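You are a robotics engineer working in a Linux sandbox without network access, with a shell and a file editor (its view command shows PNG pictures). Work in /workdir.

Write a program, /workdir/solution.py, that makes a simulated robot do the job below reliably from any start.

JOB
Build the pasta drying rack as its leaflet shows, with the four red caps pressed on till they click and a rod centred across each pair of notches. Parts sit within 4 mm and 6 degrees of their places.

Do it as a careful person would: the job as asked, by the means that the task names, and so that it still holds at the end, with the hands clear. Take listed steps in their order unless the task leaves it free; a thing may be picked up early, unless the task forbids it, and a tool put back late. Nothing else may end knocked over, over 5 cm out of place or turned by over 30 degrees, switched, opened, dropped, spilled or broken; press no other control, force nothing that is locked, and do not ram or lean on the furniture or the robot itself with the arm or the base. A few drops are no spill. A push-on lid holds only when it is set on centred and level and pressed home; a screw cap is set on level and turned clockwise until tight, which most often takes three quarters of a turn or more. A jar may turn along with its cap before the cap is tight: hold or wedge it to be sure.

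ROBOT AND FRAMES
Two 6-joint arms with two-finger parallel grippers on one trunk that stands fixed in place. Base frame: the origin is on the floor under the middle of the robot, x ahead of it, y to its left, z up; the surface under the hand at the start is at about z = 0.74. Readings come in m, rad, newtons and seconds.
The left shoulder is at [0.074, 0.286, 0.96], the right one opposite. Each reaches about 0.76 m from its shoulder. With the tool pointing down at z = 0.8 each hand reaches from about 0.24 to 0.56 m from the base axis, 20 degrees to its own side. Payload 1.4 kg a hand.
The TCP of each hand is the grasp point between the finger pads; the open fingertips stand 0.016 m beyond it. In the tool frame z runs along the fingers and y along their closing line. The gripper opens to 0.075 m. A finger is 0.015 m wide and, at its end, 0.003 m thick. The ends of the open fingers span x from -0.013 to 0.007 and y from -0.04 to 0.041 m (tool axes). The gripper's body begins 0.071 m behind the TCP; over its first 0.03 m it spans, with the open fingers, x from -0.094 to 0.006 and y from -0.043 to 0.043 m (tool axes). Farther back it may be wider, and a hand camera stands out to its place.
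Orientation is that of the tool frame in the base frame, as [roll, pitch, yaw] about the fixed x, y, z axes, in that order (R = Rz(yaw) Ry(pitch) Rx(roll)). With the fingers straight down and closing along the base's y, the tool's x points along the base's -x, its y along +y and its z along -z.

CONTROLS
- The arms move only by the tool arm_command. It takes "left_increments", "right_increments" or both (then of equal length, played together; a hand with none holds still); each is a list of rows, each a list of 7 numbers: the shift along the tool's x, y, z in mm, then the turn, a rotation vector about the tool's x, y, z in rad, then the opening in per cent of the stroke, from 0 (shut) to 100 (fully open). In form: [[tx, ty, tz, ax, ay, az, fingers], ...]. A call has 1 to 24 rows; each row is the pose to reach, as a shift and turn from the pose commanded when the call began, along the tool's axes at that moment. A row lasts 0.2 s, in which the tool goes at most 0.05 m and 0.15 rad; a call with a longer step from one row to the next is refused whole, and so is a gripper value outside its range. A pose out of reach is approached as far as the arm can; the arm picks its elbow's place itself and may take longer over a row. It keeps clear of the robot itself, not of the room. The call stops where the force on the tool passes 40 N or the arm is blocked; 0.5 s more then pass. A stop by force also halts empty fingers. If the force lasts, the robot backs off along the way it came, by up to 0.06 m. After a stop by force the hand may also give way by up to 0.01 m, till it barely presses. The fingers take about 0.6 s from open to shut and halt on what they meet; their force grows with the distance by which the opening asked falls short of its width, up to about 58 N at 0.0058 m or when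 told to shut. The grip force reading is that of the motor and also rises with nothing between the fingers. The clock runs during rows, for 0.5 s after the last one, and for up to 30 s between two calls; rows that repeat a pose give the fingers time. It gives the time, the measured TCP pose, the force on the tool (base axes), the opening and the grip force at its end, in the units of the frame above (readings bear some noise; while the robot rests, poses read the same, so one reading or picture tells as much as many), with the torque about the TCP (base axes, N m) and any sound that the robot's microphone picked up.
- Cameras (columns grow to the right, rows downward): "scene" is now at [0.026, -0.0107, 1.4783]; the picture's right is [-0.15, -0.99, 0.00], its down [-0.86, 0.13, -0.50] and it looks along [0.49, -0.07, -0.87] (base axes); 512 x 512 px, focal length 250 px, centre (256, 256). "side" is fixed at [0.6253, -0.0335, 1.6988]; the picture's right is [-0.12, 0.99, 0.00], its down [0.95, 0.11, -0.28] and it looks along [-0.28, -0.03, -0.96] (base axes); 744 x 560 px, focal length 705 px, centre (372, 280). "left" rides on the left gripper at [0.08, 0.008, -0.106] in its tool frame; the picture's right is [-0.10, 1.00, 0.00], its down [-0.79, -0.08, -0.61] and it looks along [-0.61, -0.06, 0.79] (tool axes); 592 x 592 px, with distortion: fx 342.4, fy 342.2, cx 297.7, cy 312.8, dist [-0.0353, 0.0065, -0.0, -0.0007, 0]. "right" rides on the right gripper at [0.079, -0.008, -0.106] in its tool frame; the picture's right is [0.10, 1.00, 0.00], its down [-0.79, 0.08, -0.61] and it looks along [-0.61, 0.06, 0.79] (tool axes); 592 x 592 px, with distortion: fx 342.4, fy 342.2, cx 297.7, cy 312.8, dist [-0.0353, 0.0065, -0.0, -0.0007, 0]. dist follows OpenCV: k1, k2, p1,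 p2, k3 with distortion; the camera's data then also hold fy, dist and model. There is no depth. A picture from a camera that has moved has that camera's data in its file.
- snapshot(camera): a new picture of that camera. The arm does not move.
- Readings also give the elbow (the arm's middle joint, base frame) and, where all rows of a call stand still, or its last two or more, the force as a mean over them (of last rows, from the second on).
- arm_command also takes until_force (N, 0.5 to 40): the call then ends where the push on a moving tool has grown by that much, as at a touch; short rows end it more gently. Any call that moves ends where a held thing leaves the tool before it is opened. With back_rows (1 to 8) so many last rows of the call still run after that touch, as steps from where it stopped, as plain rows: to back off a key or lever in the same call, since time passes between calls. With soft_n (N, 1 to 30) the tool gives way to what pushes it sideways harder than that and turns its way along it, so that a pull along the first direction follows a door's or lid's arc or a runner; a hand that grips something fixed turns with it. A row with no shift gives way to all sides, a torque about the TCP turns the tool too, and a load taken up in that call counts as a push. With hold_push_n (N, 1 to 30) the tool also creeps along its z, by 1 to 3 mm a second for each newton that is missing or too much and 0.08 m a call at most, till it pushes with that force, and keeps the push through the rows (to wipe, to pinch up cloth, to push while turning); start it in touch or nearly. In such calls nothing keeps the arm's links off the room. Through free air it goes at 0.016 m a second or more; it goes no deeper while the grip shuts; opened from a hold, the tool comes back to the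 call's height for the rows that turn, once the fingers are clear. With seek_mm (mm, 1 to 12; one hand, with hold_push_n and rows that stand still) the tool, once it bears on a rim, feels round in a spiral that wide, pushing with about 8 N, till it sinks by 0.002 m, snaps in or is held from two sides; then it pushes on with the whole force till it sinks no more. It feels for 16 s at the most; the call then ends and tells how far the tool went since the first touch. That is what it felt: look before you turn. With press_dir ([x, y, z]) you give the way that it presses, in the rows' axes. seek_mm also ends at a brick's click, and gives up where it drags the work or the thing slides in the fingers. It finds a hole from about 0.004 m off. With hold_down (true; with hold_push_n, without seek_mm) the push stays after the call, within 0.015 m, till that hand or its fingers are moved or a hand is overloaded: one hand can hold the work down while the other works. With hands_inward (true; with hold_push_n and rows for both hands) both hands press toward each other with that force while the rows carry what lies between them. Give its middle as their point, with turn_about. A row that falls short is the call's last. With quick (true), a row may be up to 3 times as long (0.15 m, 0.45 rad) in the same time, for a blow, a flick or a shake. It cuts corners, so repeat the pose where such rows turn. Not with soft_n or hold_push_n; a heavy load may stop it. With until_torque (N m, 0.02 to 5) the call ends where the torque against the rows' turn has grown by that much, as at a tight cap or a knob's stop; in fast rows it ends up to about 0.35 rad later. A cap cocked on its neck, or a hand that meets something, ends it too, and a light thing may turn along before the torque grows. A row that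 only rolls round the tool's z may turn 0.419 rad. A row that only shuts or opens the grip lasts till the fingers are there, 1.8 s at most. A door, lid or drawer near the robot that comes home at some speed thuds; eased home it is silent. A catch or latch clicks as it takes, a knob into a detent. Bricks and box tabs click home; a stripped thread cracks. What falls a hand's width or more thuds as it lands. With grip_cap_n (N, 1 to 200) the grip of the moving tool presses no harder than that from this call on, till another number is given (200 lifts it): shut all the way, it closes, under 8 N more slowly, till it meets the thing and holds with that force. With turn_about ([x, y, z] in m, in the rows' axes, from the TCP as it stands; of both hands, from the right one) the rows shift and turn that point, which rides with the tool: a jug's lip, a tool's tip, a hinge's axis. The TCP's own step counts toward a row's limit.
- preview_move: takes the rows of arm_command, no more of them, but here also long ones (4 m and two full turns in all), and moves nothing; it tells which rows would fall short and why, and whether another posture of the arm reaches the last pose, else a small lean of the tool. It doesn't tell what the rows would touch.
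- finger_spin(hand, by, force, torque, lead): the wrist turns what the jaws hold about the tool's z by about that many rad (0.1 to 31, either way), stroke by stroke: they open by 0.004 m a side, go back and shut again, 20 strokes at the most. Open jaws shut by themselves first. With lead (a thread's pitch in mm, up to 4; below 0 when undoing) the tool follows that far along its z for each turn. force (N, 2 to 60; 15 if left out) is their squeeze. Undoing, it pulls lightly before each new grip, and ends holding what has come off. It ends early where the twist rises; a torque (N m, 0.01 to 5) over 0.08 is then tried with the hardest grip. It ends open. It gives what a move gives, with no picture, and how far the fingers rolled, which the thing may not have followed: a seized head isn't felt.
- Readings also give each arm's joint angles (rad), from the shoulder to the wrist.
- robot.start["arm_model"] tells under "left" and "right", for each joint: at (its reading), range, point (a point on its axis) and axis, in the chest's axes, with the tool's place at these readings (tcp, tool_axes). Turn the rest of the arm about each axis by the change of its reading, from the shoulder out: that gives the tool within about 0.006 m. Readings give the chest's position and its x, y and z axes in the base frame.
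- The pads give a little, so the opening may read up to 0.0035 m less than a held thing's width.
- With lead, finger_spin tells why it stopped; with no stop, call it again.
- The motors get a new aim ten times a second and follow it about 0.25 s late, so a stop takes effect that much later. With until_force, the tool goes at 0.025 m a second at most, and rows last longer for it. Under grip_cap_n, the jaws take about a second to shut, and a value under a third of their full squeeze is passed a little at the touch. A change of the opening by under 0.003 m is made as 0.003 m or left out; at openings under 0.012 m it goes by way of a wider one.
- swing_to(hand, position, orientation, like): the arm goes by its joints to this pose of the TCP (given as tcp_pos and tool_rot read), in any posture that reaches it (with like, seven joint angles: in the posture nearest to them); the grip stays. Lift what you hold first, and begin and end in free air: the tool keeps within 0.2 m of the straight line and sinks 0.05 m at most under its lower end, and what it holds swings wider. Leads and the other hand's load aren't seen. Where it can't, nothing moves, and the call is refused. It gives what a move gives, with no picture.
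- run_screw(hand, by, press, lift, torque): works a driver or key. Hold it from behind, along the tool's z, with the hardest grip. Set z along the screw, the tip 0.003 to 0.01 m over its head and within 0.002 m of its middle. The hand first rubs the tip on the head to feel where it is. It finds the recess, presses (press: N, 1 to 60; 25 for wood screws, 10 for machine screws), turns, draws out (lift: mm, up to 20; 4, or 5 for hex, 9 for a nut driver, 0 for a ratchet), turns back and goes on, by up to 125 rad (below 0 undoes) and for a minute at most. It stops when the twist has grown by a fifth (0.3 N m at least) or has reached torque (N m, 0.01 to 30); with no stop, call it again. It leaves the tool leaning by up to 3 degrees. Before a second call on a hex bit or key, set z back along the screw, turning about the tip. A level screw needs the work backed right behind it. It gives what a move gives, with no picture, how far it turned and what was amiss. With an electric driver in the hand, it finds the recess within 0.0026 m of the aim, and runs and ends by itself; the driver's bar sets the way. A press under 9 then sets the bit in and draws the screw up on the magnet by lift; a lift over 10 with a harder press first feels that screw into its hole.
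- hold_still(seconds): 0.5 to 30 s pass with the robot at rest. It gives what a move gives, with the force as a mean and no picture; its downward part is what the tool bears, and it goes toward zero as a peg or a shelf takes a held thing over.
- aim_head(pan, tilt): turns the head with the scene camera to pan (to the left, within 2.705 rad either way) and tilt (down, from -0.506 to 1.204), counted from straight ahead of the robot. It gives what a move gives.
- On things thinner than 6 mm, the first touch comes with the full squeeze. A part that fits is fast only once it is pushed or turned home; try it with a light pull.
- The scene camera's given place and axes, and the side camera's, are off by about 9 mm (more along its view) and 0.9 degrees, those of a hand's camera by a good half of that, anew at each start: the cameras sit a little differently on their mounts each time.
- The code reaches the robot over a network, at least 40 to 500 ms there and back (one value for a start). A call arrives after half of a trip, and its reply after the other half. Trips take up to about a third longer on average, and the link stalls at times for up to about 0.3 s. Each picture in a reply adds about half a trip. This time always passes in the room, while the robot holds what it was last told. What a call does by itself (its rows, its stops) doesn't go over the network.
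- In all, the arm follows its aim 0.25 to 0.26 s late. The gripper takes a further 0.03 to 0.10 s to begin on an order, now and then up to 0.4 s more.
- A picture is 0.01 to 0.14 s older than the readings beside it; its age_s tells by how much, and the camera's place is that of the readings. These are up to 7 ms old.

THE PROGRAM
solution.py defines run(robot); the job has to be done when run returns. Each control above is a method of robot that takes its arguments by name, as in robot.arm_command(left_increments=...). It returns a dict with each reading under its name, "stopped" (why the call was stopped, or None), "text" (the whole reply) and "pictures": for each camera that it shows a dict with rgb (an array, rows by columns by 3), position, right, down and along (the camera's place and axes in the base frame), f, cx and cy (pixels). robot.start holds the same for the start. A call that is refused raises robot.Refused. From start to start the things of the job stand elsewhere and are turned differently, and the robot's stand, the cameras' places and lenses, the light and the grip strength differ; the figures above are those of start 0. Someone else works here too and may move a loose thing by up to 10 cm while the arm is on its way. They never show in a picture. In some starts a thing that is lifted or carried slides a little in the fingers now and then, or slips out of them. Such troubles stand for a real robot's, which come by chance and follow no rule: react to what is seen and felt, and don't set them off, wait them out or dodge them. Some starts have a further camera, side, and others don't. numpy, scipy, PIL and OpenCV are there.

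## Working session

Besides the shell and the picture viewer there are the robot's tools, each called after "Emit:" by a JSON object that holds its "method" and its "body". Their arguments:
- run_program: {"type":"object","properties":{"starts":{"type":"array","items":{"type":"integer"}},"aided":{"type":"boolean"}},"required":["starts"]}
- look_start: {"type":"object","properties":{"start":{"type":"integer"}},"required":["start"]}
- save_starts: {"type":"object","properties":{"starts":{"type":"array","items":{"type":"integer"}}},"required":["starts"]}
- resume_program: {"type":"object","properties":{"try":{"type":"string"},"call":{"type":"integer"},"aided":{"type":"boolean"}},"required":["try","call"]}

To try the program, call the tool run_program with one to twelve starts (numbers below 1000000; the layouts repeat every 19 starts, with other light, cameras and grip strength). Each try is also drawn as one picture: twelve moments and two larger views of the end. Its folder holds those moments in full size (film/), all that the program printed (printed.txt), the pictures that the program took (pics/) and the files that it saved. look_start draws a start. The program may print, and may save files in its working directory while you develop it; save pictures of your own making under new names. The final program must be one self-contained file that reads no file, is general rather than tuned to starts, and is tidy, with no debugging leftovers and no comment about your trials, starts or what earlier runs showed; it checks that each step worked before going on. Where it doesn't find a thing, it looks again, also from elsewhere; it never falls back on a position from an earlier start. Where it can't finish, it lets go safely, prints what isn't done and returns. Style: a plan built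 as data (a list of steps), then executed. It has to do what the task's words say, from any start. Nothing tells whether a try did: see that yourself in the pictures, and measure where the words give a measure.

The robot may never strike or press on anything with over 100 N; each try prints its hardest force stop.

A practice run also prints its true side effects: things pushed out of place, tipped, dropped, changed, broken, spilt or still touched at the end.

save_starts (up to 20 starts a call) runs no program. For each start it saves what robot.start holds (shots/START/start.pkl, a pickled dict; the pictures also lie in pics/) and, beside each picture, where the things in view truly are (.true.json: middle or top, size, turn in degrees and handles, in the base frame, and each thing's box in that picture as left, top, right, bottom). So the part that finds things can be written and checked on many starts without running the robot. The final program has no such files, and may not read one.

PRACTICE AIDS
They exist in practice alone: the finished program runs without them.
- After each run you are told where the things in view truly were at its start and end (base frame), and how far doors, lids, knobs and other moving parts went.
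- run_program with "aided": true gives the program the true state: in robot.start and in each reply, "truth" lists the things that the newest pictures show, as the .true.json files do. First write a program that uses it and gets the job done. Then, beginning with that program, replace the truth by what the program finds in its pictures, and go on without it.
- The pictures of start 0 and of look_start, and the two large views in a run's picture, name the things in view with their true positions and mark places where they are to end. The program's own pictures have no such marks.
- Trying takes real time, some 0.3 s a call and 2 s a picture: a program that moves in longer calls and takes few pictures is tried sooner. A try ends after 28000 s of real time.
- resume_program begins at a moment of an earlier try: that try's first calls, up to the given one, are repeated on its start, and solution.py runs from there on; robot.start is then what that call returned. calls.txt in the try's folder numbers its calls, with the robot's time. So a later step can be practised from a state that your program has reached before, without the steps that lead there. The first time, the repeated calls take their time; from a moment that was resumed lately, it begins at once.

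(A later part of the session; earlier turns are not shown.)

```bash
cd /workdir && cat src/d_view.py
```

```text
# ---------------------------------------------------------------- pictures

Outline = namedtuple('Outline', 'points normals channels')
Fit = namedtuple('Fit', 'step information matched share outline')
# Up to this distance from the camera, a part may lie in the hand's shade or glare and show no colour.
NEAR = 0.16


def ramp(value, low, high):
    return np.clip((value - low) / (high - low), 0, 1)


def sample(image, pixels, how=cv2.INTER_LINEAR):
    """The image at a two-dimensional array of pixel positions."""
    return cv2.remap(np.float32(image), np.float32(pixels), None, how, borderMode=cv2.BORDER_REPLICATE)


def chroma(rgb):
    logs = np.log(cv2.GaussianBlur(rgb.astype(np.float32), (0, 0), 0.9) + 2)
    return logs[..., 0] - logs[..., 1], logs[..., 1] - logs[..., 2], logs.mean(-1)


def colour_cast(rgb):
    """The chroma of the commonest near-grey in a picture of the table."""
    u, v, light = chroma(rgb)
    lit = light > np.percentile(light, 55)
    counts, us, vs = np.histogram2d(u[lit], v[lit], 50, [(-0.25, 0.25)] * 2)
    i, j = np.unravel_index(ndimage.gaussian_filter(counts, 1.5).argmax(), counts.shape)
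    return us[i:i + 2].mean(), vs[j:j + 2].mean()


def camera_pose(picture):
    u, _, v = np.linalg.svd(np.array([picture['right'], picture['down'], picture['along']]).T)
    pose = shift(*picture['position'])
    pose[:3, :3] = u @ v
    return pose


class View:
    """A hand camera's picture, with maps of the parts' colours, and the stance that it was taken from."""

    def __init__(self, picture, cast, stance, mount, opening):
        self.picture, self.stance, self.mount, self.opening = picture, stance, mount, opening
        self.rgb = picture['rgb']
        self.size = np.array(self.rgb.shape[1::-1])
        self.focal = np.array([picture['f'], picture.get('fy', picture['f'])])
        self.centre = np.array([picture['cx'], picture['cy']]) - 0.5
        self.dist = picture.get('dist', np.zeros(5))
        u, v, light = chroma(self.rgb)
        u, v = u - cast[0], v - cast[1]
        tan, red = ramp(v - 1.45 * u, -0.16, -0.09), ramp(u - 1.5 * v, 0.15, 0.35)
        wood = ramp(u + v, 0.15, 0.4) * ramp(u, 0.06, 0.14) * (1 - red)
        dark = ramp(np.percentile(light[::4, ::4], 80) - light, 0.4, 0.7)
        self.maps = np.array([wood * tan, red, wood * (1 - tan), light / 0.7, *np.maximum([wood * tan, red], dark)],
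                             np.float16)

    @property
    def pose(self):
        return self.stance.pose @ self.mount.local

    def linearised(self):
        tool, slope = self.stance.linearised()
        pose = tool @ self.mount.local
        slope[:, self.mount.index] += adjoint(pose)
        return pose, slope

    def distort(self, flat):
        x, y = flat[..., 0], flat[..., 1]
        k1, k2, p1, p2, k3 = self.dist
        r = np.minimum(x * x + y * y, 3.0)
        gain = 1 + r * (k1 + r * (k2 + r * k3))
        return np.stack([x * gain + 2 * p1 * x * y + p2 * (r + 2 * x * x),
                         y * gain + p1 * (r + 2 * y * y) + 2 * p2 * x * y], -1)

    def pixels(self, points):
        """Where points, given in the camera's axes, fall in the picture."""
        return self.distort(points[..., :2] / np.maximum(points[..., 2:], 1e-3)) * self.focal + self.centre

    def rays(self, pixels):
        """The directions of pixels, in the camera's axes."""
        flat = seen = (pixels - self.centre) / self.focal
        for _ in range(5):
            flat = flat + seen - self.distort(flat)
        return unit(np.c_[flat, np.ones(len(flat))])

    def inside(self, pixels, border=4):
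        return ((pixels >= border) & (pixels < self.size - border - 1)).all(-1)

    def pixel_motions(self, relative, points):
        """The pixels of a thing's points, and how they move with a small motion of the thing in its own axes."""
        pixels = self.pixels(carry(relative, points))
        moved = [self.pixels(carry(relative @ twist(step), points)) for step in np.eye(6) * 1e-5]
        return pixels, (np.stack(moved, -1) - pixels[..., None]) / 1e-5

    def fingertips(self):
        """The pixels of the two open fingers' tips, in a picture whose background is light throughout."""
        light, tips = np.float32(self.maps[BRIGHT]), []
        tool = inverse(self.mount.local)
        for tip in FINGER_TIPS:
            x, y = self.pixels(carry(tool, tip)).astype(int)
            patch = np.exp(0.7 * light[y - 45:y + 70, x - 70:x + 70])
            dark = patch < (np.percentile(patch, 3) + np.percentile(patch, 50)) / 2
            labels = ndimage.label(dark)[0]
            rows, columns = np.nonzero(labels == np.bincount(labels[dark]).argmax())
            tips.append([x - 70 + columns[rows < rows.min() + 3].mean(), y - 45 + rows.min() - 1.0])
        return np.array(tips)

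    def holes(self):
        """The middles of the dark ellipses in brown wood, lit or shaded."""
        red, found, ring = cv2.GaussianBlur(np.float32(self.rgb[..., 0]), (0, 0), 0.7), [], circle(1, n=24)[:, :2]
        for size, darkness in ((31, 0.55), (11, 0.55), (31, 0.35)):
            around = cv2.morphologyEx(red, cv2.MORPH_CLOSE, cv2.getStructuringElement(cv2.MORPH_ELLIPSE, (size, size)))
            labels = ndimage.label(red < darkness * around)[0]
            for number, window in enumerate(ndimage.find_objects(labels), 1):
                rows, columns = np.nonzero(ndimage.binary_fill_holes(labels[window] == number))
                spots = np.c_[columns + window[1].start, rows + window[0].start]
                if not 8 < len(spots) < 900 or any(np.linalg.norm(spots.mean(0) - hole) < 4 for hole in found):
                    continue
                spread, axes = np.linalg.eigh(np.cov(spots.T) + np.eye(2) / 12)
                radii, middle = 2 * np.sqrt(spread), spots.mean(0)
                wood = middle + ring * (1.15 * radii + 2) @ axes.T
                if (len(spots) > 0.85 * np.pi * radii.prod() and radii[1] < 3.5 * radii[0] and self.inside(wood).all()
                        and np.mean(sample(self.maps[BROWN], wood[None]) > 0.3) > 0.85):
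                    normals = unit(ring / radii @ axes.T)
                    rim = middle + ring * radii @ axes.T
                    rim += normals * self.edges(rim, normals)[0][:, None]
                    found.append(cv2.fitEllipse(rim.astype(np.float32))[0])
        return np.array(found).reshape(-1, 2)

    def edges(self, pixels, normals):
        """Along each normal, the offset of the nearest clear change of colour, and its steepness."""
        steps, across = np.arange(-4, 4.1, 0.5), normals[:, ::-1] * [1, -1]
        line = pixels[:, None] + normals[:, None] * steps[:, None]
        lines = np.vstack([line + k * across[:, None] for k in (-1, 0, 1)])
        profile = sample(self.rgb, lines, cv2.INTER_CUBIC).reshape(3, *line.shape[:2], 3).mean(0)
        steep, steps = np.linalg.norm(profile[:, 2:] - profile[:, :-2], axis=2), steps[2:-2]
        before, here, after = steep[:, :-2], steep[:, 1:-1], steep[:, 2:]
        peaks = here * ((here >= before) & (here > after))
        best = np.arange(len(pixels)), (peaks * np.exp(-steps ** 2 / 8)).argmax(1)
        curve = np.maximum(2 * here[best] - before[best] - after[best], 1e-6)
        return steps[best[1]] + np.clip(0.25 * (after[best] - before[best]) / curve, -0.25, 0.25), peaks[best]

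    def contrasts(self, pixels, outline, reach):
        """How much more of the expected colour lies just inside an outline than just outside it, and how well the
        light bears that out: brown wood may be black in the shade, and tan wood tints what is dark beside it."""
        sides = [np.clip(np.rint(pixels + d * outline.normals).astype(int), 0, self.size - 1) for d in (-reach, reach)]
        own, other, light, beside = (np.float32(self.maps[channel, side[..., 1], side[..., 0]])
                                     for channel in (outline.channels, BRIGHT) for side in sides)
        way = np.select([outline.channels == BROWN, outline.channels == TAN], [-1, own * (light > beside)])
        return np.clip(own - other, -1, 1), way * np.clip(light - beside, -1, 1)

    def outline(self, shape, relative, others):
        """Points on the edges of a shape that should show clearly among other pieces, all in the camera's axes."""
        loops = [(circle(r, z) + [x, y, 0], BRIGHT) for x, y, z, r in shape.holes
                 if (inverse(relative)[2, 3] - z) * (z - shape.middle[2]) > 0]
        loops += [(solid.corners, shape.colour) for solid in shape.solids]
        points, normals, channels = [np.zeros((0, 3))], [np.zeros((0, 2))], []
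        for corners, channel in loops:
            corners = corners[carry(relative, corners)[:, 2] > 0.02]
            if len(corners) < 3:
                continue
            seen = carry(relative, corners)
            flat = seen[:, :2] / seen[:, 2:]
            ring = cv2.convexHull(flat.astype(np.float32), returnPoints=False).ravel()
            ring = np.r_[ring, ring[0]]
            lengths = np.linalg.norm(np.diff(flat[ring], axis=0), axis=1) * self.focal[0]
            marks = np.r_[0, np.cumsum(np.minimum(np.minimum(lengths / 2, 4 + lengths / 10), 60))]
            at = np.arange(0.5, marks[-1] - 0.01)
            here, ahead = (np.stack([np.interp(at + d, marks, c) for c in corners[ring].T], 1) for d in (0, 0.01))
            along = self.pixels(carry(relative, ahead)) - self.pixels(carry(relative, here))
            points.append(here)
            normals.append(unit(along[:, ::-1] * [1, -1]) * (-1 if channel == BRIGHT else 1))
            channels += [channel] * len(at)
        points, normals, channels = np.vstack(points), np.vstack(normals), np.array(channels, int)
        pixels, distance = self.pixels(carry(relative, points)), np.linalg.norm(carry(relative, points), axis=1)
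        keep = self.inside(pixels)
        points, normals, channels, pixels, distance = (a[keep] for a in (points, normals, channels, pixels, distance))
        if not keep.any():
            return Outline(points, normals, channels)
        scene = Scene([(shape, relative)] + others)
        within, _ = scene.hit(self.rays(pixels - 2 * normals))
        beyond, depth = scene.hit(self.rays(pixels + 3 * normals))
        free = (scene.colours[beyond] != shape.colour) & (depth > distance - 0.012)
        keep = (within == 0) & np.where(channels == BRIGHT, beyond == 0, free)
        near = (channels < BROWN) & (distance < NEAR) & (depth > distance + 0.02) & (scene.colours[beyond] == OTHER)
        channels[near] += NEAR_TAN
        return Outline(points[keep], normals[keep], channels[keep])

    def fit(self, shape, relative, spread, others):
        """Fits a shape to the picture. Its pose may differ from relative by spread @ step, for a step of about unit
        size. Gives None where too little of it is in sight."""
        outline = self.outline(shape, relative, others)
        if len(outline.points) < 12:
            return None
        fit = self.refine(shape, relative, spread, others, rough_step([(self, relative, outline)], spread))
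        if not fit or fit.share < 0.92:
            stay = self.refine(shape, relative, spread, others, np.zeros(6))
            fit = stay if not fit or stay and stay.share > fit.share else fit
        return fit

    def refine(self, shape, relative, spread, others, step):
        """Draws a shape's outline onto the edges next to it. Blur may swell the outline and the holes a little."""
        for _ in range(2):
            outline = self.outline(shape, relative @ twist(spread @ step), others)
            if len(outline.points) < 12:
                return None
            pixels, motions = self.pixel_motions(relative @ twist(spread @ step), outline.points)
            offsets, steepness = self.edges(pixels, outline.normals)
            colour, light = self.contrasts(pixels + outline.normals * offsets[:, None], outline, 2)
            clear = (steepness > 2.5) & ((colour > 0.2) | (light > 0.5))
            near = np.linalg.norm(carry(relative, outline.points), axis=1) < NEAR
            clear |= (steepness > 8) & near & (shape.colour != BROWN)
            slope = np.einsum('ni,nij->nj', outline.normals, motions) @ spread
            swell = 0.3 * np.c_[outline.channels == BRIGHT, outline.channels != BRIGHT]
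            offsets, slope = offsets + slope @ step, np.c_[slope, swell]
            unknown, noise = np.r_[step, 0, 0], 0.2 * np.sqrt(max(1, clear.sum() / 15))
            for width in (3.0, 2.0, 1.5, 1.2, 1.2):
                weight = clear * np.maximum(1 - ((offsets - slope @ unknown) / width) ** 2, 0) ** 2 / noise ** 2
                normal = slope.T * weight @ slope + np.eye(8)
                unknown = np.linalg.solve(normal, slope.T * weight @ offsets)
            step = unknown[:6]
        matched = clear & (np.abs(offsets - slope @ unknown) < 0.8)
        return Fit(step, np.linalg.inv(np.linalg.inv(normal)[:6, :6]), matched.sum(), matched.mean(), outline)


def rough_step(sights, spread):
    """The step at which a shape's outline best parts its colour from the surroundings, by a narrowing search. Each
    sight is a view with the shape's pose and outline in it."""
    probes, doubts = [], []
    for view, relative, outline in sights:
        outline = Outline(*(field[::len(field) * len(sights) // 160 + 1] for field in outline))
        pixels, motions = view.pixel_motions(relative, outline.points)
        probes.append((view, outline, pixels, motions @ spread))
        doubts += list(np.linalg.norm(np.einsum('ni,nij->nj', outline.normals, motions @ spread), axis=1))
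    best, width, doubt, random = np.zeros((1, 6)), 1.6, np.percentile(doubts, 90), np.random.default_rng(0)
    while width * doubt > 0.7:
        steps = np.vstack([best, best[random.integers(len(best), size=900)] + width * random.normal(size=(900, 6))])
        score, reach = 0.0, np.clip(0.4 * width * doubt, 1.5, 5)
        for view, outline, pixels, motions in probes:
            moved = pixels + np.einsum('nij,hj->hni', motions, steps, optimize=True)
            colour, light = view.contrasts(moved, outline, reach)
            score += np.where(outline.channels == BROWN, colour + 0.6 * light, np.maximum(colour, light)).sum(1)
        best, width = steps[np.argsort(0.004 * (steps ** 2).sum(1) - score / len(doubts))[:12]], width * 0.55
    return best[0]
```

```bash
cd /workdir && cat src/e_world.py; cat src/x_dev.py src/zz_dev.py; cat build.py
```

```text
# ---------------------------------------------------------------- the parts and where they are

class Trouble(Exception):
    """A step did not work out."""


class Part(Frame):
    """A part of the rack. Its seat is the place in the rack that it has been put in, if any, and its origin the pose
    that it was last picked up from."""

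    def __init__(self, belief, kind, local, sigma):
        super().__init__(belief, None, local, sigma)
        self.kind, self.shape, self.seat, self.origin, self.fallen = kind, kind.shape, None, local, False


# How a kind of part lies about: its pose at x = y = yaw = 0, how far that may be off, and its footprint from above
# (the heights to look at, half its length along x and y, and the width of the free border round it), and how much of
# its outline must show for it to be believed.
Kind = namedtuple('Kind', 'name count shape rest sigma heights half border agreement')
BASES = Kind('base', 1, BASE, shift(z=TABLE_Z + BASE_HEIGHT), [0.006, 0.006, 2e-4, 0.001, 0.001, 0.04],
             [TABLE_Z + BASE_HEIGHT], (0.07, 0.128), 0.02, 0.55)
POSTS = Kind('post', 4, POST, shift(z=TABLE_Z + 0.006 + TENON), [0.004, 0.004, 0.001, 0.015, 0.015, 1e-4],
             TABLE_Z + np.linspace(0.05, 0.16, 5), (0.007, 0.007), 0.014, 0.5)
RODS = Kind('rod', 6, ROD, shift(z=TABLE_Z + 0.018) @ turn(1, np.pi / 2), [5e-4, 0.003, 0.006, 0.025, 0.002, 1e-4],
            [TABLE_Z + 0.018], (0.095, 0.005), 0.012, 0.55)
RAILS = Kind('rail', 2, RAIL, shift(z=TABLE_Z), [0.004, 0.006, 2e-4, 0.001, 0.002, 0.025],
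             [TABLE_Z + 0.008], (0.009, 0.122), 0.024, 0.6)
CAPS = Kind('cap', 4, CAP, shift(z=TABLE_Z), [0.004, 0.004, 2e-4, 0.002, 0.002, 1e-4],
            [TABLE_Z + 0.009], (0.008, 0.008), 0.016, 0.86)


def lying(shape, *angles):
    """The poses of a long part that lies tipped by one of some angles, level or with an end up on something."""
    return [turn_about(carry(pose, shape.middle), 1, lean) @ pose
            for pose in map(shape.resting, angles) for lean in (0.0, -0.25, 0.25)]


# After a fall, a part has another footprint, lies tipped by one of some angles, and may have landed on the table, on
# other parts, on the base or on the rails. An upturned cap rests on the rim of its dome.
QUARTER, UPTURNED = np.pi / 2, 2.34
LANDINGS = {'post': ((0.085, 0.008), lying(POST, QUARTER, -QUARTER)),
            'rod': (RODS.half, lying(ROD, QUARTER)),
            'rail': (RAILS.half, [RAIL.resting(k * QUARTER) for k in range(4)]),
            'cap': (CAPS.half, [CAP.resting(0.0)] + [turn(2, k * QUARTER / 2) @ CAP.resting(angle)
                                                     for angle in (QUARTER, UPTURNED) for k in range(8)])}
LEVELS = TABLE_Z + np.array([0.0, 0.014, BASE_HEIGHT, BASE_HEIGHT + POST_BODY + RAIL_HEIGHT])

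CELL = 0.002
GRID = np.stack(np.meshgrid(np.arange(0.1, 0.8, CELL), np.arange(-0.56, 0.56, CELL), indexing='ij'), -1)


def footprint(half, border, yaw):
    """A filter that answers with 1 to a patch of this size with nothing like it in the border round it."""
    reach = int((np.hypot(*half) + border) / CELL) + 1
    spots = np.stack(np.meshgrid(*[np.arange(-reach, reach + 1) * CELL] * 2, indexing='ij'), -1)
    outside = (np.abs(spots @ turn(2, yaw)[:2, :2]) - half).max(-1)
    inner, outer = outside < 0, (outside > border / 3) & (outside < border)
    return (inner / inner.sum() - outer / outer.sum()).astype(np.float32)


def patches(layers, half, border):
    """The poses of patches of a size, the clearest first, in maps of the table that are given by their levels."""
    best, best_yaw, best_level = np.full((3,) + GRID.shape[:2], -1.0)
    for yaw in np.radians(np.arange(-88, 91, 2)) if half[0] != half[1] else [0.0]:
        for level, layer in layers.items():
            score = cv2.filter2D(layer, -1, footprint(half, border, yaw), borderType=cv2.BORDER_CONSTANT)
            better = score > best
            best[better], best_yaw[better], best_level[better] = score[better], yaw, level
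    found = []
    while best.max() > 0.3 and len(found) < 10:
        cell = np.unravel_index(best.argmax(), best.shape)
        found.append(shift(*GRID[cell], best_level[cell]) @ turn(2, best_yaw[cell]))
        offsets = np.abs((GRID - GRID[cell]) @ turn(2, best_yaw[cell])[:2, :2])
        best[(offsets < np.multiply(half, 1.5) + 0.01).all(-1)] = -1
    return found


def cells(view, z):
    """The table's cells at a height, in a camera's axes."""
    return carry(inverse(view.pose), np.dstack([GRID, np.full(GRID.shape[:2], z)]))


class World:
    """The parts found so far, the other things to keep clear of, and the ways to keep track of them."""

    def __init__(self):
        self.belief, self.parts, self.seated, self.arms = Belief(), [], {}, {}
        self.furniture, self.headroom, self.lost, self.searches = [], [], [], 0
        self.worktop, self.limit = None, np.array([0.0, 0.0, -1.0])
        self.fixtures = [(shape, np.eye(4)) for shape in (TABLE, TRUNK, NECK)]
        self.fixtures += [(PEDESTAL, arm_root(hand)) for hand in SIDE]

    def all(self, kind):
        return [part for part in self.parts if part.kind is kind]

    @property
    def base(self):
        return self.seated['base']

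    def lose(self, part):
        """Takes a part off the list till it is found again. What stands on the base goes with it."""
        if part is not self.base:
            part.hand_over(None, np.zeros(6))
        gone = self.seated.values() if part is self.base else [part]
        self.parts = [other for other in self.parts if other not in gone]
        self.lost.append(part)

    def pieces(self, without=()):
        return [(part.shape, part.pose) for part in self.parts if part not in without] + self.furniture + self.fixtures

    def rack(self):
        return Scene([(part.shape, part.pose) for part in self.seated.values()])

    def surroundings(self, view, without=()):
        """All that may hide something in a view, in the camera's axes."""
        pieces = self.pieces(without)
        for arm in self.arms.values():
            stance, opening = (view.stance, view.opening) if arm.hand == view.stance.hand else (arm.stance, arm.opening)
            own = arm_pieces(arm.hand, stance.true_joints(stance.q), opening, stance.pose)
            pieces += [piece for piece in own if piece[0] is not CAMERA or stance is not view.stance]
        to_camera = inverse(view.pose)
        return [(shape, to_camera @ pose) for shape, pose in pieces]

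    def try_fit(self, view, part):
        """Fits a part in a view. Also gives how the unknowns follow the fit."""
        (camera, camera_slope), (pose, slope) = view.linearised(), part.linearised()
        slope = adjoint(inverse(pose)) @ (slope - camera_slope)
        cross = self.belief.cov @ slope.T
        spread = np.linalg.cholesky(slope @ cross + covariance(np.repeat([1e-4, 1e-3], 3)))
        fit = view.fit(part.shape, inverse(camera) @ pose, spread, self.surroundings(view, [part]))
        return fit, np.linalg.solve(spread, cross.T).T

    def take_in(self, views, parts):
        """Updates the estimate from how some parts show in some views, the clearest first. Gives the fits, by part."""
        sights, fits = list(itertools.product(views, parts)), {}
        if len(sights) > 1:
            first = {sight: self.try_fit(*sight)[0] for sight in sights}
            sights = sorted(filter(first.get, sights), key=lambda sight: -first[sight].matched * first[sight].share ** 4)
        for view, part in sights:
            fit, gain = self.try_fit(view, part)
            if fit:
                fits[part] = fit if fit.step @ fit.step < 40 else fit._replace(matched=0, share=0.0)
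                if fits[part].share > 0.5:
                    self.belief.mean += gain @ fit.step
                    self.belief.cov -= gain @ (np.eye(6) - np.linalg.inv(fit.information)) @ gain.T
        return fits

    def track(self, view, parts, *doubts):
        """Follows some parts in a view. Each doubt is a function that lets them have shifted; it is taken up where
        that explains the view better. Tells for each part that is in sight whether it is there."""
        before, best = self.belief.save(), None
        for doubt in (None, *doubts):
            self.belief.restore(before)
            if doubt:
                doubt()
            fits = self.take_in([view], parts)
            matched = sum(fit.matched for fit in fits.values())
            share = matched / max(sum(len(fit.outline.points) for fit in fits.values()), 1)
            note('   track', doubt is not None, round(share, 2), [(p.kind.name, f.matched, round(f.share, 2)) for p, f in fits.items()]) if VERBOSE else 0  #dev
            if not best or share > best[0] + 0.03 and matched > best[1] + 7:
                best = share, matched, fits, self.belief.save()
            if share > 0.88 and (doubt or len(fits) > 1):
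                break
        self.belief.restore(best[3])
        return {part: fit.share > 0.5 for part, fit in best[2].items()}

    # ------------------------------------------------------------ finding the parts

    def take_fingertips(self, view):
        """Corrects a camera's place on its hand by where the fingertips show."""
        seen = view.fingertips()

        def misfit():
            relative = inverse(view.mount.local)
            pixels, motions = view.pixel_motions(relative, FINGER_TIPS)
            slope = np.zeros((4, len(self.belief.mean)))
            slope[:, view.mount.index] = -motions.reshape(4, 6) @ adjoint(view.mount.local)
            return (pixels - seen).ravel() / 0.6, slope / 0.6
        self.belief.observe(misfit)

    @staticmethod
    def base_holes(view):
        """The pixels of the base's four holes in the order of CORNERS, and the base's pose, or None."""
        pixels, camera = view.holes(), view.pose
        rays = view.rays(pixels) @ camera[:3, :3].T
        spots = (camera[:3, 3] + rays * ((BASES.rest[2, 3] - camera[2, 3]) / rays[:, 2:]))[:, :2] @ [1, 1j]
        model, options = np.array(CORNERS) @ [1, 1j], []
        for first, second in itertools.permutations(range(len(spots)), 2):
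            scale = (spots[first] - spots[second]) / (model[0] - model[1])
            order = np.abs(spots[first] + scale * (model - model[0])[:, None] - spots).argmin(1)
            four = spots[order]
            scale = np.vdot(model, four) / np.vdot(model, model)
            error = np.abs(four.mean() + scale * model - four).max()
            if error < 0.018 and 0.7 < abs(scale) < 1.4 and scale.real > 0:
                mix = np.random.default_rng(0).dirichlet(np.ones(4), 100)
                if sample(view.maps[BROWN], (mix @ pixels[order])[None]).mean() > 0.65:
                    pose = shift(four.mean().real, four.mean().imag) @ turn(2, np.angle(scale)) @ BASES.rest
                    options.append((error, pixels[order], pose))
        return min(options, key=lambda option: option[0])[1:] if options else None

    def calibrate(self, sightings):
        """Finds the base and the arms' errors together, from views with the pixels of the base's holes. Gives for
        each view how many pixels it is off then."""
        points, trust = np.c_[CORNERS, np.zeros(4)], iter([1e3, 1e3, 20, 5, 2, 1, 1, 1e9])

        def misfit():
            errors, slopes, (pose, slope) = [], [], self.base.linearised()
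            for view, seen in sightings:
                camera, camera_slope = view.linearised()
                pixels, motions = view.pixel_motions(inverse(camera) @ pose, points)
                errors.append((pixels - seen).ravel())
                slopes.append(motions.reshape(8, 6) @ adjoint(inverse(pose)) @ (slope - camera_slope))
            errors = np.concatenate(errors)
            noise = 0.25 * np.hypot(1, errors / next(trust))
            return errors / noise, np.vstack(slopes) / noise[:, None]
        self.belief.observe(misfit, 7)
        return 0.25 * np.abs(misfit()[0]).reshape(-1, 8).max(1)

    def find_leaflet(self, views):
        """The leaflet's pose, by the long edge that its white foot makes on the table behind the base."""
        lights = (sample(view.maps[BRIGHT], view.pixels(cells(view, TABLE_Z))) for view in views)
        edge = sum(np.clip(np.roll(light, -2, 0) - np.roll(light, 2, 0), -0.3, 0.3) for light in lights)
        feet = patches({TABLE_Z: edge * (GRID[..., 0] > self.base.pose[0, 3] + 0.1)}, (0.003, 0.215), 0.015)
        if not feet:
            raise Trouble('the leaflet is not seen')
        return feet[0]

    def add_furniture(self, views):
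        """Notes the block that the posts stand in, the rods' cradle and the leaflet. Left of the cradle lies another
        kit, whose red parts are not to be taken for caps."""
        feet = np.array([post.pose[:3, 3] for post in self.all(POSTS)])
        row = np.linalg.svd(feet - feet.mean(0))[2][0]
        block = box((-0.108, 0.108), (-0.022, 0.022), (TABLE_Z - POSTS.rest[2, 3], 0), 1.0)
        rods = np.median([rod.pose for rod in self.all(RODS)], 0)
        self.furniture = [(Shape(OTHER, [block]), shift(*feet.mean(0)) @ turn(2, heading(row))),
                          (CRADLE, shift(*rods[:2, 3], TABLE_Z) @ turn(2, heading(rods[:, 2]))),
                          (LEAFLET, self.find_leaflet(views))]
        self.limit = np.r_[rods[:2, 1], -rods[:2, 3] @ rods[:2, 1] - 0.095]

    def may_lie(self, spots, colour):
        """Whether what shows a colour at some spots of the table can be a part of the rack."""
        return (spots @ self.limit[:2] + self.limit[2] < 0) | (colour != RED)

    def has_room(self, shape, pose):
        """Whether a shape is within the stretch of table where the parts lay, which is free of other things."""
        return (carry(pose, shape.skin)[:, :2] @ self.worktop[:, :2].T + self.worktop[:, 2]).max() < 0.012

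    def from_above(self, views, colour, heights):
        """For each cell of the table, how much of a colour the views show there that no known thing accounts for."""
        total, weight = np.zeros((2,) + GRID.shape[:2], np.float32)
        for view in views:
            coarse = np.stack(np.meshgrid(*[np.arange(2, n, 5) for n in view.size]), -1)
            scene = Scene(self.surroundings(view))
            first, depth = scene.hit(view.rays(coarse.reshape(-1, 2)))
            depth = np.where(scene.colours[first] == colour, 0, np.minimum(depth, 9)).astype(np.float32)
            depth = cv2.erode(depth.reshape(coarse.shape[:2]), np.ones((2, 2)))
            for z in heights:
                seen = cells(view, z)
                pixels, distance = view.pixels(seen), np.linalg.norm(seen, axis=-1)
                free = sample(depth, (pixels - 2) / 5, cv2.INTER_NEAREST) > distance - 0.02
                share = free * view.inside(pixels) / distance ** 2
                total += share * sample(view.maps[colour], pixels)
                weight += share
        return self.may_lie(GRID, colour) * total / (weight + 0.5 * len(heights))

    def candidates(self, views, kind):
        """Poses at which the views show something like an unknown part of this kind, the best first."""
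        layers = {0.0: self.from_above(views, kind.shape.colour, kind.heights)}
        return [spot @ kind.rest for spot in patches(layers, kind.half, kind.border)]

    def landings(self, views, kind):
        """Poses in which such a part may have come to lie where the views show its colour."""
        (half, ways), height = LANDINGS[kind.name], min(kind.shape.corners[:, 0].max(), 0.01)
        layers = {level: self.from_above(views, kind.shape.colour, [level + height]) for level in LEVELS}
        return [spot @ way for spot in patches(layers, half, kind.border)[:3] for way in ways]

    def align(self, views, part, sigma):
        """Shifts a newly found part to where all the views together best show it."""
        sights, spread = [], np.diag(sigma)
        for view in views:
            relative = inverse(view.pose) @ part.pose
            outline = view.outline(part.shape, relative, self.surroundings(view, [part]))
            sights += [(view, relative, outline)] if len(outline.points) else []
        if sights:
            part.anchor = part.pose @ twist(spread @ rough_step(sights, spread))

    def agreement(self, views, part, unseen=0.0):
        """The share of a part's outline that the views bear out. It tends to unseen where little of it is in sight."""
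        fits = [fit for fit, _ in (self.try_fit(view, part) for view in views) if fit]
        points = sum(len(fit.outline.points) for fit in fits)
        return (sum(fit.matched for fit in fits) + unseen * max(40 - points, 0)) / max(points, 40)

    def discover(self, views, kind):
        """Adds the parts of a kind that the views show and that are not known yet. They are fitted together, as they
        hide each other, and afresh in each round, so that a wrong guess leaves no trace in the estimate."""
        wanted, known, good, wrong = kind.count - len(self.all(kind)), list(self.parts), [], []
        before = self.belief.save()
        for last in [False] * 8 + [True] if wanted else ():
            taken = wrong + 2 * [part.pose[:3, 3] for part in self.all(kind)]
            guesses = [pose for pose in ([] if last else self.candidates(views, kind))
                       if sum(np.linalg.norm(pose[:3, 3] - spot) < 0.01 for spot in taken) < 2]
            poses = ([part.pose for part in good] + guesses)[:wanted]
            self.belief.restore(before)
            new = [Part(self.belief, kind, pose, np.multiply(kind.sigma, 0.5)) for pose in poses]
            self.parts = known + new
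            note(' raw', *[mm(part.pose[:2, 3]) for part in new]) if VERBOSE else 0  #dev
            for part in new[len(good):] * 2:
                self.align(views, part, kind.sigma)
            note(' aligned', *[mm(part.pose[:2, 3]) for part in new]) if VERBOSE else 0  #dev
            self.take_in(views, new)
            shares = [self.agreement(views, part) for part in new]
            note(kind.name, *[(mm(part.pose[:2, 3]), round(float(share), 2)) for part, share in zip(new, shares)])  #dev
            settled, good = len(good) == len(new), [part for part, share in zip(new, shares) if share > kind.agreement]
            wrong += [pose[:3, 3] for pose, part in zip(poses, new) if part not in good]
            self.parts = known + good
            if settled or len(good) == wanted:
                return

    def take_stock(self, views):
        """Takes in what new views show of the known parts, and gives up the loose ones that they show to be gone."""
        self.take_in(views, self.parts)
        for part in [part for part in self.parts if not part.parent and part is not self.base]:
            if self.agreement(views, part, 1.0) < 0.3:
                note('  gone', part.kind.name, mm(part.pose[:3, 3]), self.agreement(views, part, 1.0))  #dev
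                self.lose(part)

    def guesses(self, views, part):
        """Where a lost part may be, how far off each guess may be, and whether it means a fall. A rail on the base
        does not stand out by its colour."""
        kind, any_way = part.kind, np.repeat([0.003, 0.003 / np.abs(part.shape.corners).max() + 0.02], 3)
        guesses = [(part.pose, kind.sigma if kind is BASES else any_way, False)]
        guesses += [(pose, kind.sigma, False) for pose in self.candidates(views, kind)[:3]]
        if kind is RAILS:
            guesses += [(self.base.pose @ shift(x), kind.sigma, False) for x in np.linspace(-0.056, 0.056, 9)]
        if kind is not BASES:
            guesses += [(pose, any_way, True) for pose in self.landings(views, kind)]
        return guesses

    def find_again(self, views, part, needed):
        """Tries out the guesses for a lost part. Tells whether the views bear out the needed share of its outline."""
        kind, known, before, options = part.kind, self.parts, self.belief.save(), []
        guesses = self.guesses(views, part)
        taken = Scene([(twin.shape, twin.pose) for twin in self.all(kind)] + self.fixtures)
        self.parts = known + (list(self.seated.values()) if kind is BASES else [part])
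        for pose, sigma, fallen in guesses:
            self.belief.restore(before)
            part.put(None, pose, np.multiply(sigma, 0.5))
            for _ in range(2):
                self.align(views, part, sigma)
            self.take_in(views, [part])
            middle = carry(part.pose, part.shape.middle)
            possible = taken.gap(middle[None]) > 0.002 and self.may_lie(middle[:2], part.shape.colour)
            share = self.agreement(views, part) if possible else 0.0
            options.append((share - 0.03 * fallen, fallen, part.anchor, self.belief.save()))
            note('  guess', mm(untwist(pose)), mm(untwist(part.pose)), options[-1][0])  #dev
            if share > 0.92 and not fallen and not part.fallen:
                break
        share, fallen, anchor, saved = max(options, key=lambda option: option[0])
        self.belief.restore(saved if share > needed else before)
        if share > needed:
            part.anchor, part.fallen = anchor, part.fallen or fallen
            self.lost.remove(part)
        else:
            self.parts = known
            part.put(None, *guesses[0][:2])
        return share > needed

import pickle, time, os, io, sys, traceback
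np.set_printoptions(precision=4, suppress=True, linewidth=220)
RESUME = None
STOP_AT = 99
NOTES = []
DROP_IN = []
DROP = {}
VERBOSE = int(os.environ.get("V", 0))
class Recorder:
    current = None
    def __init__(self, robot):
        self.robot, self.start, self.Refused, self.log = robot, robot.start, robot.Refused, []
        self.count = 0; self.offline = type(robot).__name__ == 'Replay'
        self.keep('start', {}, robot.start); Recorder.current = self; self.last = robot.start; self.truth = robot.start.get('truth')
    def keep(self, name, args, r):
        d = {k: v for k, v in r.items() if k != 'pictures'}
        d['pics'] = {c: {k: v for k, v in p.items() if k != 'rgb'} for c, p in r.get('pictures', {}).items()}
        self.log.append((name, args, d))
    def __getattr__(self, name):
        def call(**args):
            r = getattr(self.robot, name)(**args); self.keep(name, args, r); self.count += 1; self.last = r
            self.truth = r.get('truth', self.truth)
            return r
        return call
def note(*a):
    def f(x):
        if isinstance(x, (float, np.floating)): return '%.4g' % x
        return str(x)
    line = '[%d] ' % (Recorder.current.count if Recorder.current else 0) + ' '.join(map(f, a))
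    NOTES.append(line)
    if Recorder.current.offline: print(line, flush=True)
def describe(c): return '%s %.2f %s tilt %d spin %.2f' % (c.arm.hand, c.score, mm(c.part.pose[:3, 3]), round(np.degrees(np.arctan2((c.part.kind.rest @ c.grip)[0, 2], -(c.part.kind.rest @ c.grip)[2, 2]))), c.spin) + (' end' if c.part.kind is RODS and c.grip[2, 3] < -0.05 else '')
def mm(v): return (np.asarray(v) * 1000).round(1).tolist()
def named():
    g = globals(); out = {k: v for k, v in g.items() if isinstance(v, (Shape, Kind, Seat)) or (isinstance(v, type) and v.__module__ == Shape.__module__)}
    out.update({'SEAT%d' % k: s for k, s in enumerate(SEATS)}); out.update({'FINGER%d' % s: FINGERS[s] for s in FINGERS}); return out
def flush(robot):
    if robot.offline: return
    open('notes.txt', 'w').write('\n'.join(NOTES) + '\n'); pickle.dump(robot.log, open('log.pkl', 'wb'))
class Halt(BaseException): pass
def checkpoint(robot, world, number, step):
    names = named()
    if world is None:
        class U(pickle.Unpickler):
            def persistent_load(self, k): return robot if k == 'robot' else names[k]
        world, count = U(open(RESUME[0], 'rb')).load(); robot.count = count
        for a in world.arms.values(): a.__dict__.setdefault('clicked', False); a.__dict__.setdefault('snags', [])
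        for p in world.parts: p.__dict__.setdefault('fallen', p.__dict__.get('dropped', False))
        for shape, _ in world.furniture: shape.corners = np.vstack([s.corners for s in shape.solids])
    DROP.update(step=number, carried=0.0)
    note('=====', number, step.text if step else 'end', 'clock', [l[2]['clock'] for l in robot.log if 'clock' in l[2]][-1], 'cpu', time.process_time())
    if not robot.offline:
        ids = {id(v): k for k, v in names.items()}; ids[id(robot)] = 'robot'
        class P(pickle.Pickler):
            def persistent_id(self, o): return ids.get(id(o))
        with open('state%02d.pkl' % number, 'wb') as f: P(f).dump((world, robot.count))
    flush(robot)
    if number >= STOP_AT: raise Halt()
    return world

def truth_check(world, parts=None):
    T = Recorder.current.truth
    if not T: return
    T = T['things'] if isinstance(T, dict) else T
    tb = [x for x in T if x['name'] == 'rack base']
    M = shift(*tb[0]['centre'][:2]) @ turn(2, np.radians((tb[0]['yaw'] + 180) % 180 - 90)) @ BASES.rest @ inverse(world.base.pose) if tb else np.eye(4)
    out = []
    for p in parts or world.parts[1:]:
        c = carry(M @ p.pose, [0, 0, {'post': 0.081, 'rod': 0, 'rail': 0.011, 'cap': 0.0105, 'base': -0.014}[p.kind.name]])
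        out.append(p.kind.name + str(mm(min([c - x['centre'] for x in T], key=np.linalg.norm))))
    note('truth', *out)

real_run = run
def run(robot):
    try:
        real_run(robot)
    except Halt:
        pass
    except Exception:
        note(traceback.format_exc()); print(traceback.format_exc()[-700:])
    flush(Recorder.current)

SWING = []
real_command = Arm.command
def command(self, aims):
    if not DROP_IN or self.load is None or self.grip > 0: return real_command(self, aims)
    if 'plan' not in DROP:
        rng = np.random.default_rng(int(1e6 * np.abs(Recorder.current.start['left_joint angles']).sum()))
        DROP['plan'] = {int(rng.integers(a, b + 1)): d or rng.uniform(0.03, 0.42) for a, b, d in DROP_IN}; note('drop plan', DROP['plan'])
    aims, last = list(aims), self.aim
    for k, aim in enumerate(aims):
        DROP['carried'] += np.linalg.norm((links(self.hand, aim)[-1] - links(self.hand, last)[-1])[:3, 3]); last = aim
        if DROP['carried'] > DROP['plan'].get(DROP['step'], 99):
            del DROP['plan'][DROP['step']]
            self.grip = 0.0
            if k: real_command(self, aims[:k])
            if SWING:
                force, rows = SWING.pop(0)
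                for cap, n in ((force, rows), (200, 3)):
                    self.take_reading(self.robot.arm_command(**{self.hand + '_increments': [[0] * 7] * n}, grip_cap_n=cap))
                note('SWING', force, rows, self.opening); return real_command(self, aims[k:])
            self.grip = self.opening + 0.008; real_command(self, (aims[k:] + 3 * aims[-1:])[:4]); self.grip = 0; real_command(self, [self.aim] * 5)
            note('DROP', self.load.kind.name, mm(self.load.pose[:3, 3]), 'opening', self.opening)
            self.swing(self.q)
            raise Trouble('dev drop')
    real_command(self, aims)
Arm.command = command
"""build.py [final] [resume=RUN:STEP] [stop=N] [out=file]"""
import glob, sys, re
def source(final=False):
    files = sorted(f for f in glob.glob('/workdir/src/*.py') if 'exp_common' not in f and not (final and f.endswith('_dev.py')))
    text = '\n'.join(open(f).read() for f in files)
    if final:
        text = ''.join(l for l in text.splitlines(True) if not l.rstrip().endswith('#dev'))
        text = text.replace(' if not RESUME else None', '')
    return text
if __name__ == '__main__':
    a = dict(x.split('=') if '=' in x else (x, 1) for x in sys.argv[1:])
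    text = source('final' in a)
    if 'resume' in a:
        run, step = a['resume'].split(':'); path = '/workdir/runs/%s/state%02d.pkl' % (run, int(step))
        text = text.replace('RESUME = None', 'RESUME = (%r, %d)' % (path, int(step)))
        print([l for l in open('/workdir/runs/%s/notes.txt' % run) if '===== %d ' % int(step) in l])
    if 'drop' in a: text = text.replace('DROP_IN = []', 'DROP_IN = [%s]' % a['drop'])
    if 'swing' in a: text = text.replace('SWING = []', 'SWING = [%s]' % a['swing'])
    if 'stop' in a: text = text.replace('STOP_AT = 99', 'STOP_AT = %s' % a['stop'])
    compile(text, 'solution.py', 'exec'); open(a.get('out', '/workdir/solution.py'), 'w').write(text); print(len(text.splitlines()), 'lines')
```

```bash
cd /workdir && export OMP_NUM_THREADS=1; cat tmp/slips.py; python3 tmp/slips.py 15 2>&1 | cut -c1-220 | tail -30; cat tmp/fa.py; cat tmp/dd.sh
```

```text
import glob,pickle,numpy as np,sys,re
tot=0
for d in sorted(glob.glob('/workdir/runs/0[2-9]*_start*')):
    if int(d.split('/')[-1][:3])<int(sys.argv[1]): continue
    try: log=pickle.load(open(d+'/log.pkl','rb'))
    except Exception: continue
    tot+=1; st={}; nl=0
    for k,(name,args,r) in enumerate(log):
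        if 'left_tcp_pos' not in r: continue
        for h in ('left','right'):
            inc=args.get(h+'_increments'); p=np.array(r[h+'_tcp_pos'])
            if inc is not None and inc[-1][-1]==0 and h not in st: st[h]=[p,0,p,r['clock'],r[h+'_opening']]; nl+=1
            elif inc is not None and inc[-1][-1]>0: st.pop(h,None)
            if h in st:
                s=st[h]; s[1]+=np.linalg.norm(p-s[2]); s[2]=p
                if inc is not None and 'left the tool' in str(r.get('stopped')):
                    print(d.split('/')[-1],k,h,'lift#',nl,'w %.0f'%(s[4]*1e3),'from',(s[0]*1e3).round(),'at',(p*1e3).round(),'carried %.0f'%(s[1]*1e3),'t %.1f'%(r['clock']-s[3]))
print(tot)
022_start3 312 right lift# 8 w 19 from [321. -18. 771.] at [321. -18. 799.] carried 28 t 1.6
029_start40 513 right lift# 14 w 11 from [374. 158. 775.] at [384. 157. 930.] carried 156 t 5.3
031_start64 77 right lift# 2 w 19 from [291. -54. 769.] at [291. -56. 811.] carried 42 t 3.9
031_start64 127 right lift# 4 w 19 from [230.   5. 771.] at [249. -83. 812.] carried 131 t 7.2
032_start77 299 right lift# 6 w 19 from [292. -68. 768.] at [352. -79. 786.] carried 132 t 9.0
033_start72 21 right lift# 1 w 11 from [389. 134. 762.] at [408. 139. 932.] carried 170 t 5.5
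034_start81 642 left lift# 16 w 11 from [377. 170. 767.] at [380. 170. 853.] carried 86 t 6.0
034_start85 426 right lift# 10 w 20 from [ 592. -268.  765.] at [ 401.   83. 1006.] carried 596 t 10.7
034_start87 689 left lift# 18 w 10 from [379. 108. 765.] at [390. 105. 847.] carried 84 t 6.4
038_start29 76 right lift# 2 w 19 from [226. -27. 770.] at [226. -27. 787.] carried 17 t 1.9
038_start35 274 right lift# 8 w 19 from [ 322. -122.  769.] at [ 345. -114.  864.] carried 101 t 5.8
90
"""at(run, step, n) stops at the find_again/take_stock with call count n"""
import sys,os; sys.path.insert(0,'/workdir'); import replay,cv2,numpy as np
def at(run,step,n,own=True,which=0):
    replay.setup('/workdir/runs/%s/solution.py'%run if own else None); G=replay.G; n0=G['note']; G['note']=lambda *a:None
    tr=G['World'].find_again; got=[]
    def f(self,views,part,*a):
        if G['Recorder'].current.count==n:
            got.append((self,views,part))
            if len(got)>which: raise G['Halt']()
        return tr(self,views,part,*a)
    G['World'].find_again=f; replay.play(run,step,step+1); G['World'].find_again=tr; G['note']=n0
    return (G,)+got[-1]
def things(G):
    T=G['Recorder'].current.truth; return T['things'] if isinstance(T,dict) else T
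def crops(G,views,point,r=30,size=240):
    out=[]
    for v in views:
        c=v.pixels(G['carry'](G['inverse'](v.pose),point))
        M=np.array([[size/(2*r),0,size/2-c[0]*size/(2*r)],[0,size/(2*r),size/2-c[1]*size/(2*r)]])
        out.append(cv2.warpAffine((255*(v.rgb[...,::-1]/255.)**0.6).astype('uint8'),M,(size,size),flags=cv2.INTER_CUBIC))
    return np.hstack(out)
#!/bin/bash
# dd.sh args... : dry runs on two CPUs
export OMP_NUM_THREADS=1 OPENBLAS_NUM_THREADS=1
cd /workdir; printf '%s\n' "$@" | xargs -P 2 -n 1 python3 tmp/dry.py 2>&1 | grep -E "^[0-9]|Error" | sort -n
```

```bash
cd /workdir && export OMP_NUM_THREADS=1; cat tmp/dry.py | head -80; (time bash tmp/dd.sh 0 3 7 10 12 16) 2>&1 | cut -c1-400
```

```text
"""dry.py start[:seed] ... : the whole plan on an ideal robot with ideal sight; reports grasps, troubles and the least gaps"""
import sys, os, time, pickle, glob, json; sys.path.insert(0,'/workdir'); import build
open('/tmp/dry_sol%d.py'%os.getpid(),'w').write(build.source()); exec(compile(build.source(),'/tmp/dry_sol%d.py'%os.getpid(),'exec'))
OUT=[]; STATE={}
def note(*a):
    if os.environ.get('N') and a[0].strip() in('choice','layover','TROUBLE'): print(*a)
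    if a[0].strip() in ('choice','layover'):
        w=a[1].split(); OUT.append(('>' if 'lay' in a[0] else '')+w[0][0]+w[6]+('e' if w[-1]=='end' else '')+(':'+w[1][1:4] if float(w[1])<-1.1 else '')+('@%d'%a[2][0] if len(a)>2 else ''))
    if a[0].strip()=='over': OUT.append('^%d/%d+%d'%(a[1],STATE.pop('sw',9),a[2][2]))
    if a[0]=='TROUBLE' and 'not where it was' not in str(a[2]): OUT.append('<%s>'%a[2])
def truth_check(*a): pass
class Fake:
    class Refused(Exception): pass
    offline=True
def load(s):
    files=glob.glob('/workdir/tmp/states/%d.pkl'%(s%19))
    names=named()
    class U(pickle.Unpickler):
        def persistent_load(self,k): return Fake if k=='robot' else names[k]
    W,_=U(open(files[-1],'rb')).load()
    W.__dict__.setdefault("searches",1); W.__dict__.setdefault("lost",[]); W.fixtures=World().fixtures; W.headroom=[]; W.belief.cov*=0; W.belief.cov+=1e-8*np.eye(len(W.belief.cov))
    for a in W.arms.values(): a.snags=[]; a.clicked=False; a.lags=a.lags*0; a.stance.q=joints_for(a.hand,hand_pose((0.24,-0.44*SIDE[a.hand],1.04),-0.65*SIDE[a.hand],0.2)); a.aim=a.q; a.resting=True
    return W
NAMES={id(v):k for k,v in list(globals().items()) if isinstance(v,Shape)}; NAMES[id(HEADROOM[0])]='HEAD'
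def audit(arm,q):
    W=arm.world; true=arm.stance.true_joints(q); tool=arm.stance.pose_at(q); own=arm_pieces(arm.hand,true,arm.opening,tool)
    if STATE.get('scene') is None: STATE['scene']=arm.obstacles()
    sc=STATE['scene']; extra=np.zeros((0,3)); snags,arm.snags=arm.snags,[]; g=arm.gap(sc,q,arm.opening,extra); arm.snags=snags
    if g<0.003:
        for n,(sh,po) in zip('ffpcwl',own):
            for o in sc.pieces+([(UPPER_LINK,links(arm.hand,true)[1])] if n not in 'wl' else []):
                d=Scene([o]).gap(carry(po,sh.skin))
                if n!='f': d=Scene([(sh,po)]).gap(Scene([o]).slender,d)
                if d<(0.003 if n!='f' else -0.001) and not (n=='f' and o[0].colour!=OTHER and np.linalg.norm(o[1][:3,3]-STATE.get('target',UP))<0.004):
                    k=n+NAMES.get(id(o[0]),'?'); STATE['gaps'][k]=min(STATE['gaps'].get(k,1),d)
    if arm.load:
        for o in sc.pieces:
            d=Scene([o]).gap(carry(tool@arm.load.local,arm.load.shape.skin))
            if d<0.001 and STATE.get('free'): k='L'+NAMES.get(id(o[0]),'?'); STATE['gaps'][k]=min(STATE['gaps'].get(k,1),d)
def command(self,aims):
    STATE['scene']=None
    for aim in aims:
        if os.environ.get('A') and joint_distance(aim,STATE.get('q',aim*0))>0.008: audit(self,aim); STATE['q']=aim
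        if self.load and self.load.kind is RODS:
            rack=self.world.rack(); T=self.stance.pose_at(aim); STATE['sw']=min(STATE.get('sw',9),min([k for k,sw in enumerate(self.swings()[:9]) if rack.gap(carry(T@sw,ROD.skin))<0]+[9]))
    self.aim=np.array(aims[-1]); self.stance.q=self.aim.copy(); self.resting=False
    self.opening=self.grip if self.grip else STATE['width']-0.0015
def steer(self,pose,points,free=True): self.command([self.readings_for(pose)])
go0=Arm.go
def go(self,goal):
    STATE['free']=True
    try: go0(self,goal)
    finally: STATE['free']=False
Arm.command=command; Arm.steer=steer; Arm.picture=lambda *a,**k:None; Arm.go=go; Arm.set_grip=lambda self,w:(setattr(self,'grip',min(w,STROKE)),self.command([self.aim]))
def track(self,view,parts,*doubts):
    if STATE.get('move') is not None and parts==[STATE['move']]:
        STATE['move']=None; return {parts[0]:False}
    return {p:True for p in parts}
World.track=track; World.agreement=lambda *a:1.0
def elsewhere(W,part):
    sc=Scene([p for p in W.pieces([part]) if p[0] is not TABLE]); R=STATE['random']
    for _ in range(200):
        a,r=R.uniform(0,7),R.uniform(0.03,0.1); pose=shift(r*np.cos(a),r*np.sin(a))@part.pose@turn(2,R.normal(0,0.1)); sk=carry(pose,part.shape.skin)
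        if sc.gap(sk)>0.01 and sk[:,0].min()>float(os.environ.get('X0',0.2)): return pose
def find_again(self,views,part,needed):
    part.put(None,STATE.pop('to',part.pose),np.zeros(6)); self.parts=self.parts+[part]; self.lost.remove(part); return True
World.find_again=find_again
take0=take_hold
def take_hold(arm,part,grip,spin):
    STATE['width']=HANDLING[part.kind.name].width; STATE['target']=part.pose[:3,3]
    if part.kind.name==STATE.get('kind') and part.pose[2,3]<TABLE_Z+0.005:
        STATE['skip']-=1
        if STATE['skip']<0:
            to=elsewhere(arm.world,part); STATE['kind']=None
            if to is not None: STATE['move'],STATE['to']=part,to; OUT.append('MOVE%s'%[int(x) for x in mm(to[:2,3])])
    take0(arm,part,grip,spin); STATE['sw']=9
def press_on(self): self.lower(0); self.arm.clicked=True
Fitting.press_on=press_on
let0=let_go
def let_go(arm): STATE['target']=arm.load.pose[:3,3]; let0(arm)
0 9 7 | | | r36 r16 r20 r20 | r32 >r-4@325 r16 | l32 r24 l28 r28 | r20e ^9/9+118 r16e ^9/9+118 l24e ^9/9+117 l20e ^9/9+117 l20e ^9/9+117 l24e ^9/9+118 | 56s
3 9 7 | >r32@287 | >r12@466 >r0@364 | r44 r20 r32 r28 | r40:1.2 l36:1.2 | l40 r24 l20 r40 | l28e ^9/9+118 l24e ^9/9+118 l24e ^9/8+118 l24e ^9/9+118 l20e ^9/9+118 l20e ^9/9+118 | 93s
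7 9 7 | | >r0@396 >r-8:1.6@311 | r28 r12 r16 r12 | r24 r8 | r32 r20 r24 r32 | r24e ^9/9+118 r24e ^9/9+118 r20e ^9/9+118 l8 ^9/9+78 l12 ^9/9+78 l4 ^9/9+79 | 59s
10 9 7 | | >r4@416 >r-8:1.7@331 | r40 r20 r24 r24 | r36:1.1 r20 | l40 r20 l48:1.1 >r-28:1.9@264 r20 | l16e ^9/9+97 l16e ^9/9+97 l8 ^9/9+98 l12 ^9/9+98 l8 ^9/9+98 l16 ^9/9+79 | 102s
12 9 7 | >r16@267 >r24@287 | >r8@417 >r-12:1.6@302 | r36 r16 r24 r24 | r32 r12:1.6 | l24 r20 l28 r-16 | r12 ^9/9+79 l12 ^9/9+98 l8 ^9/9+98 l8 ^9/9+79 l8 ^9/9+98 l8 ^9/9+79 | 121s
16 9 7 | >r24@298 | | r32 r20 r20 r24 | r28 >r-4@328 r16 | r36 r24 r20 r-12 | r12 ^9/9+79 r16 ^9/9+79 r12 ^9/9+79 r16 ^9/9+79 r20 ^9/9+79 r16 ^9/9+98 | 89s

real	4m46.756s
user	8m25.011s
sys	0m0.635s
```

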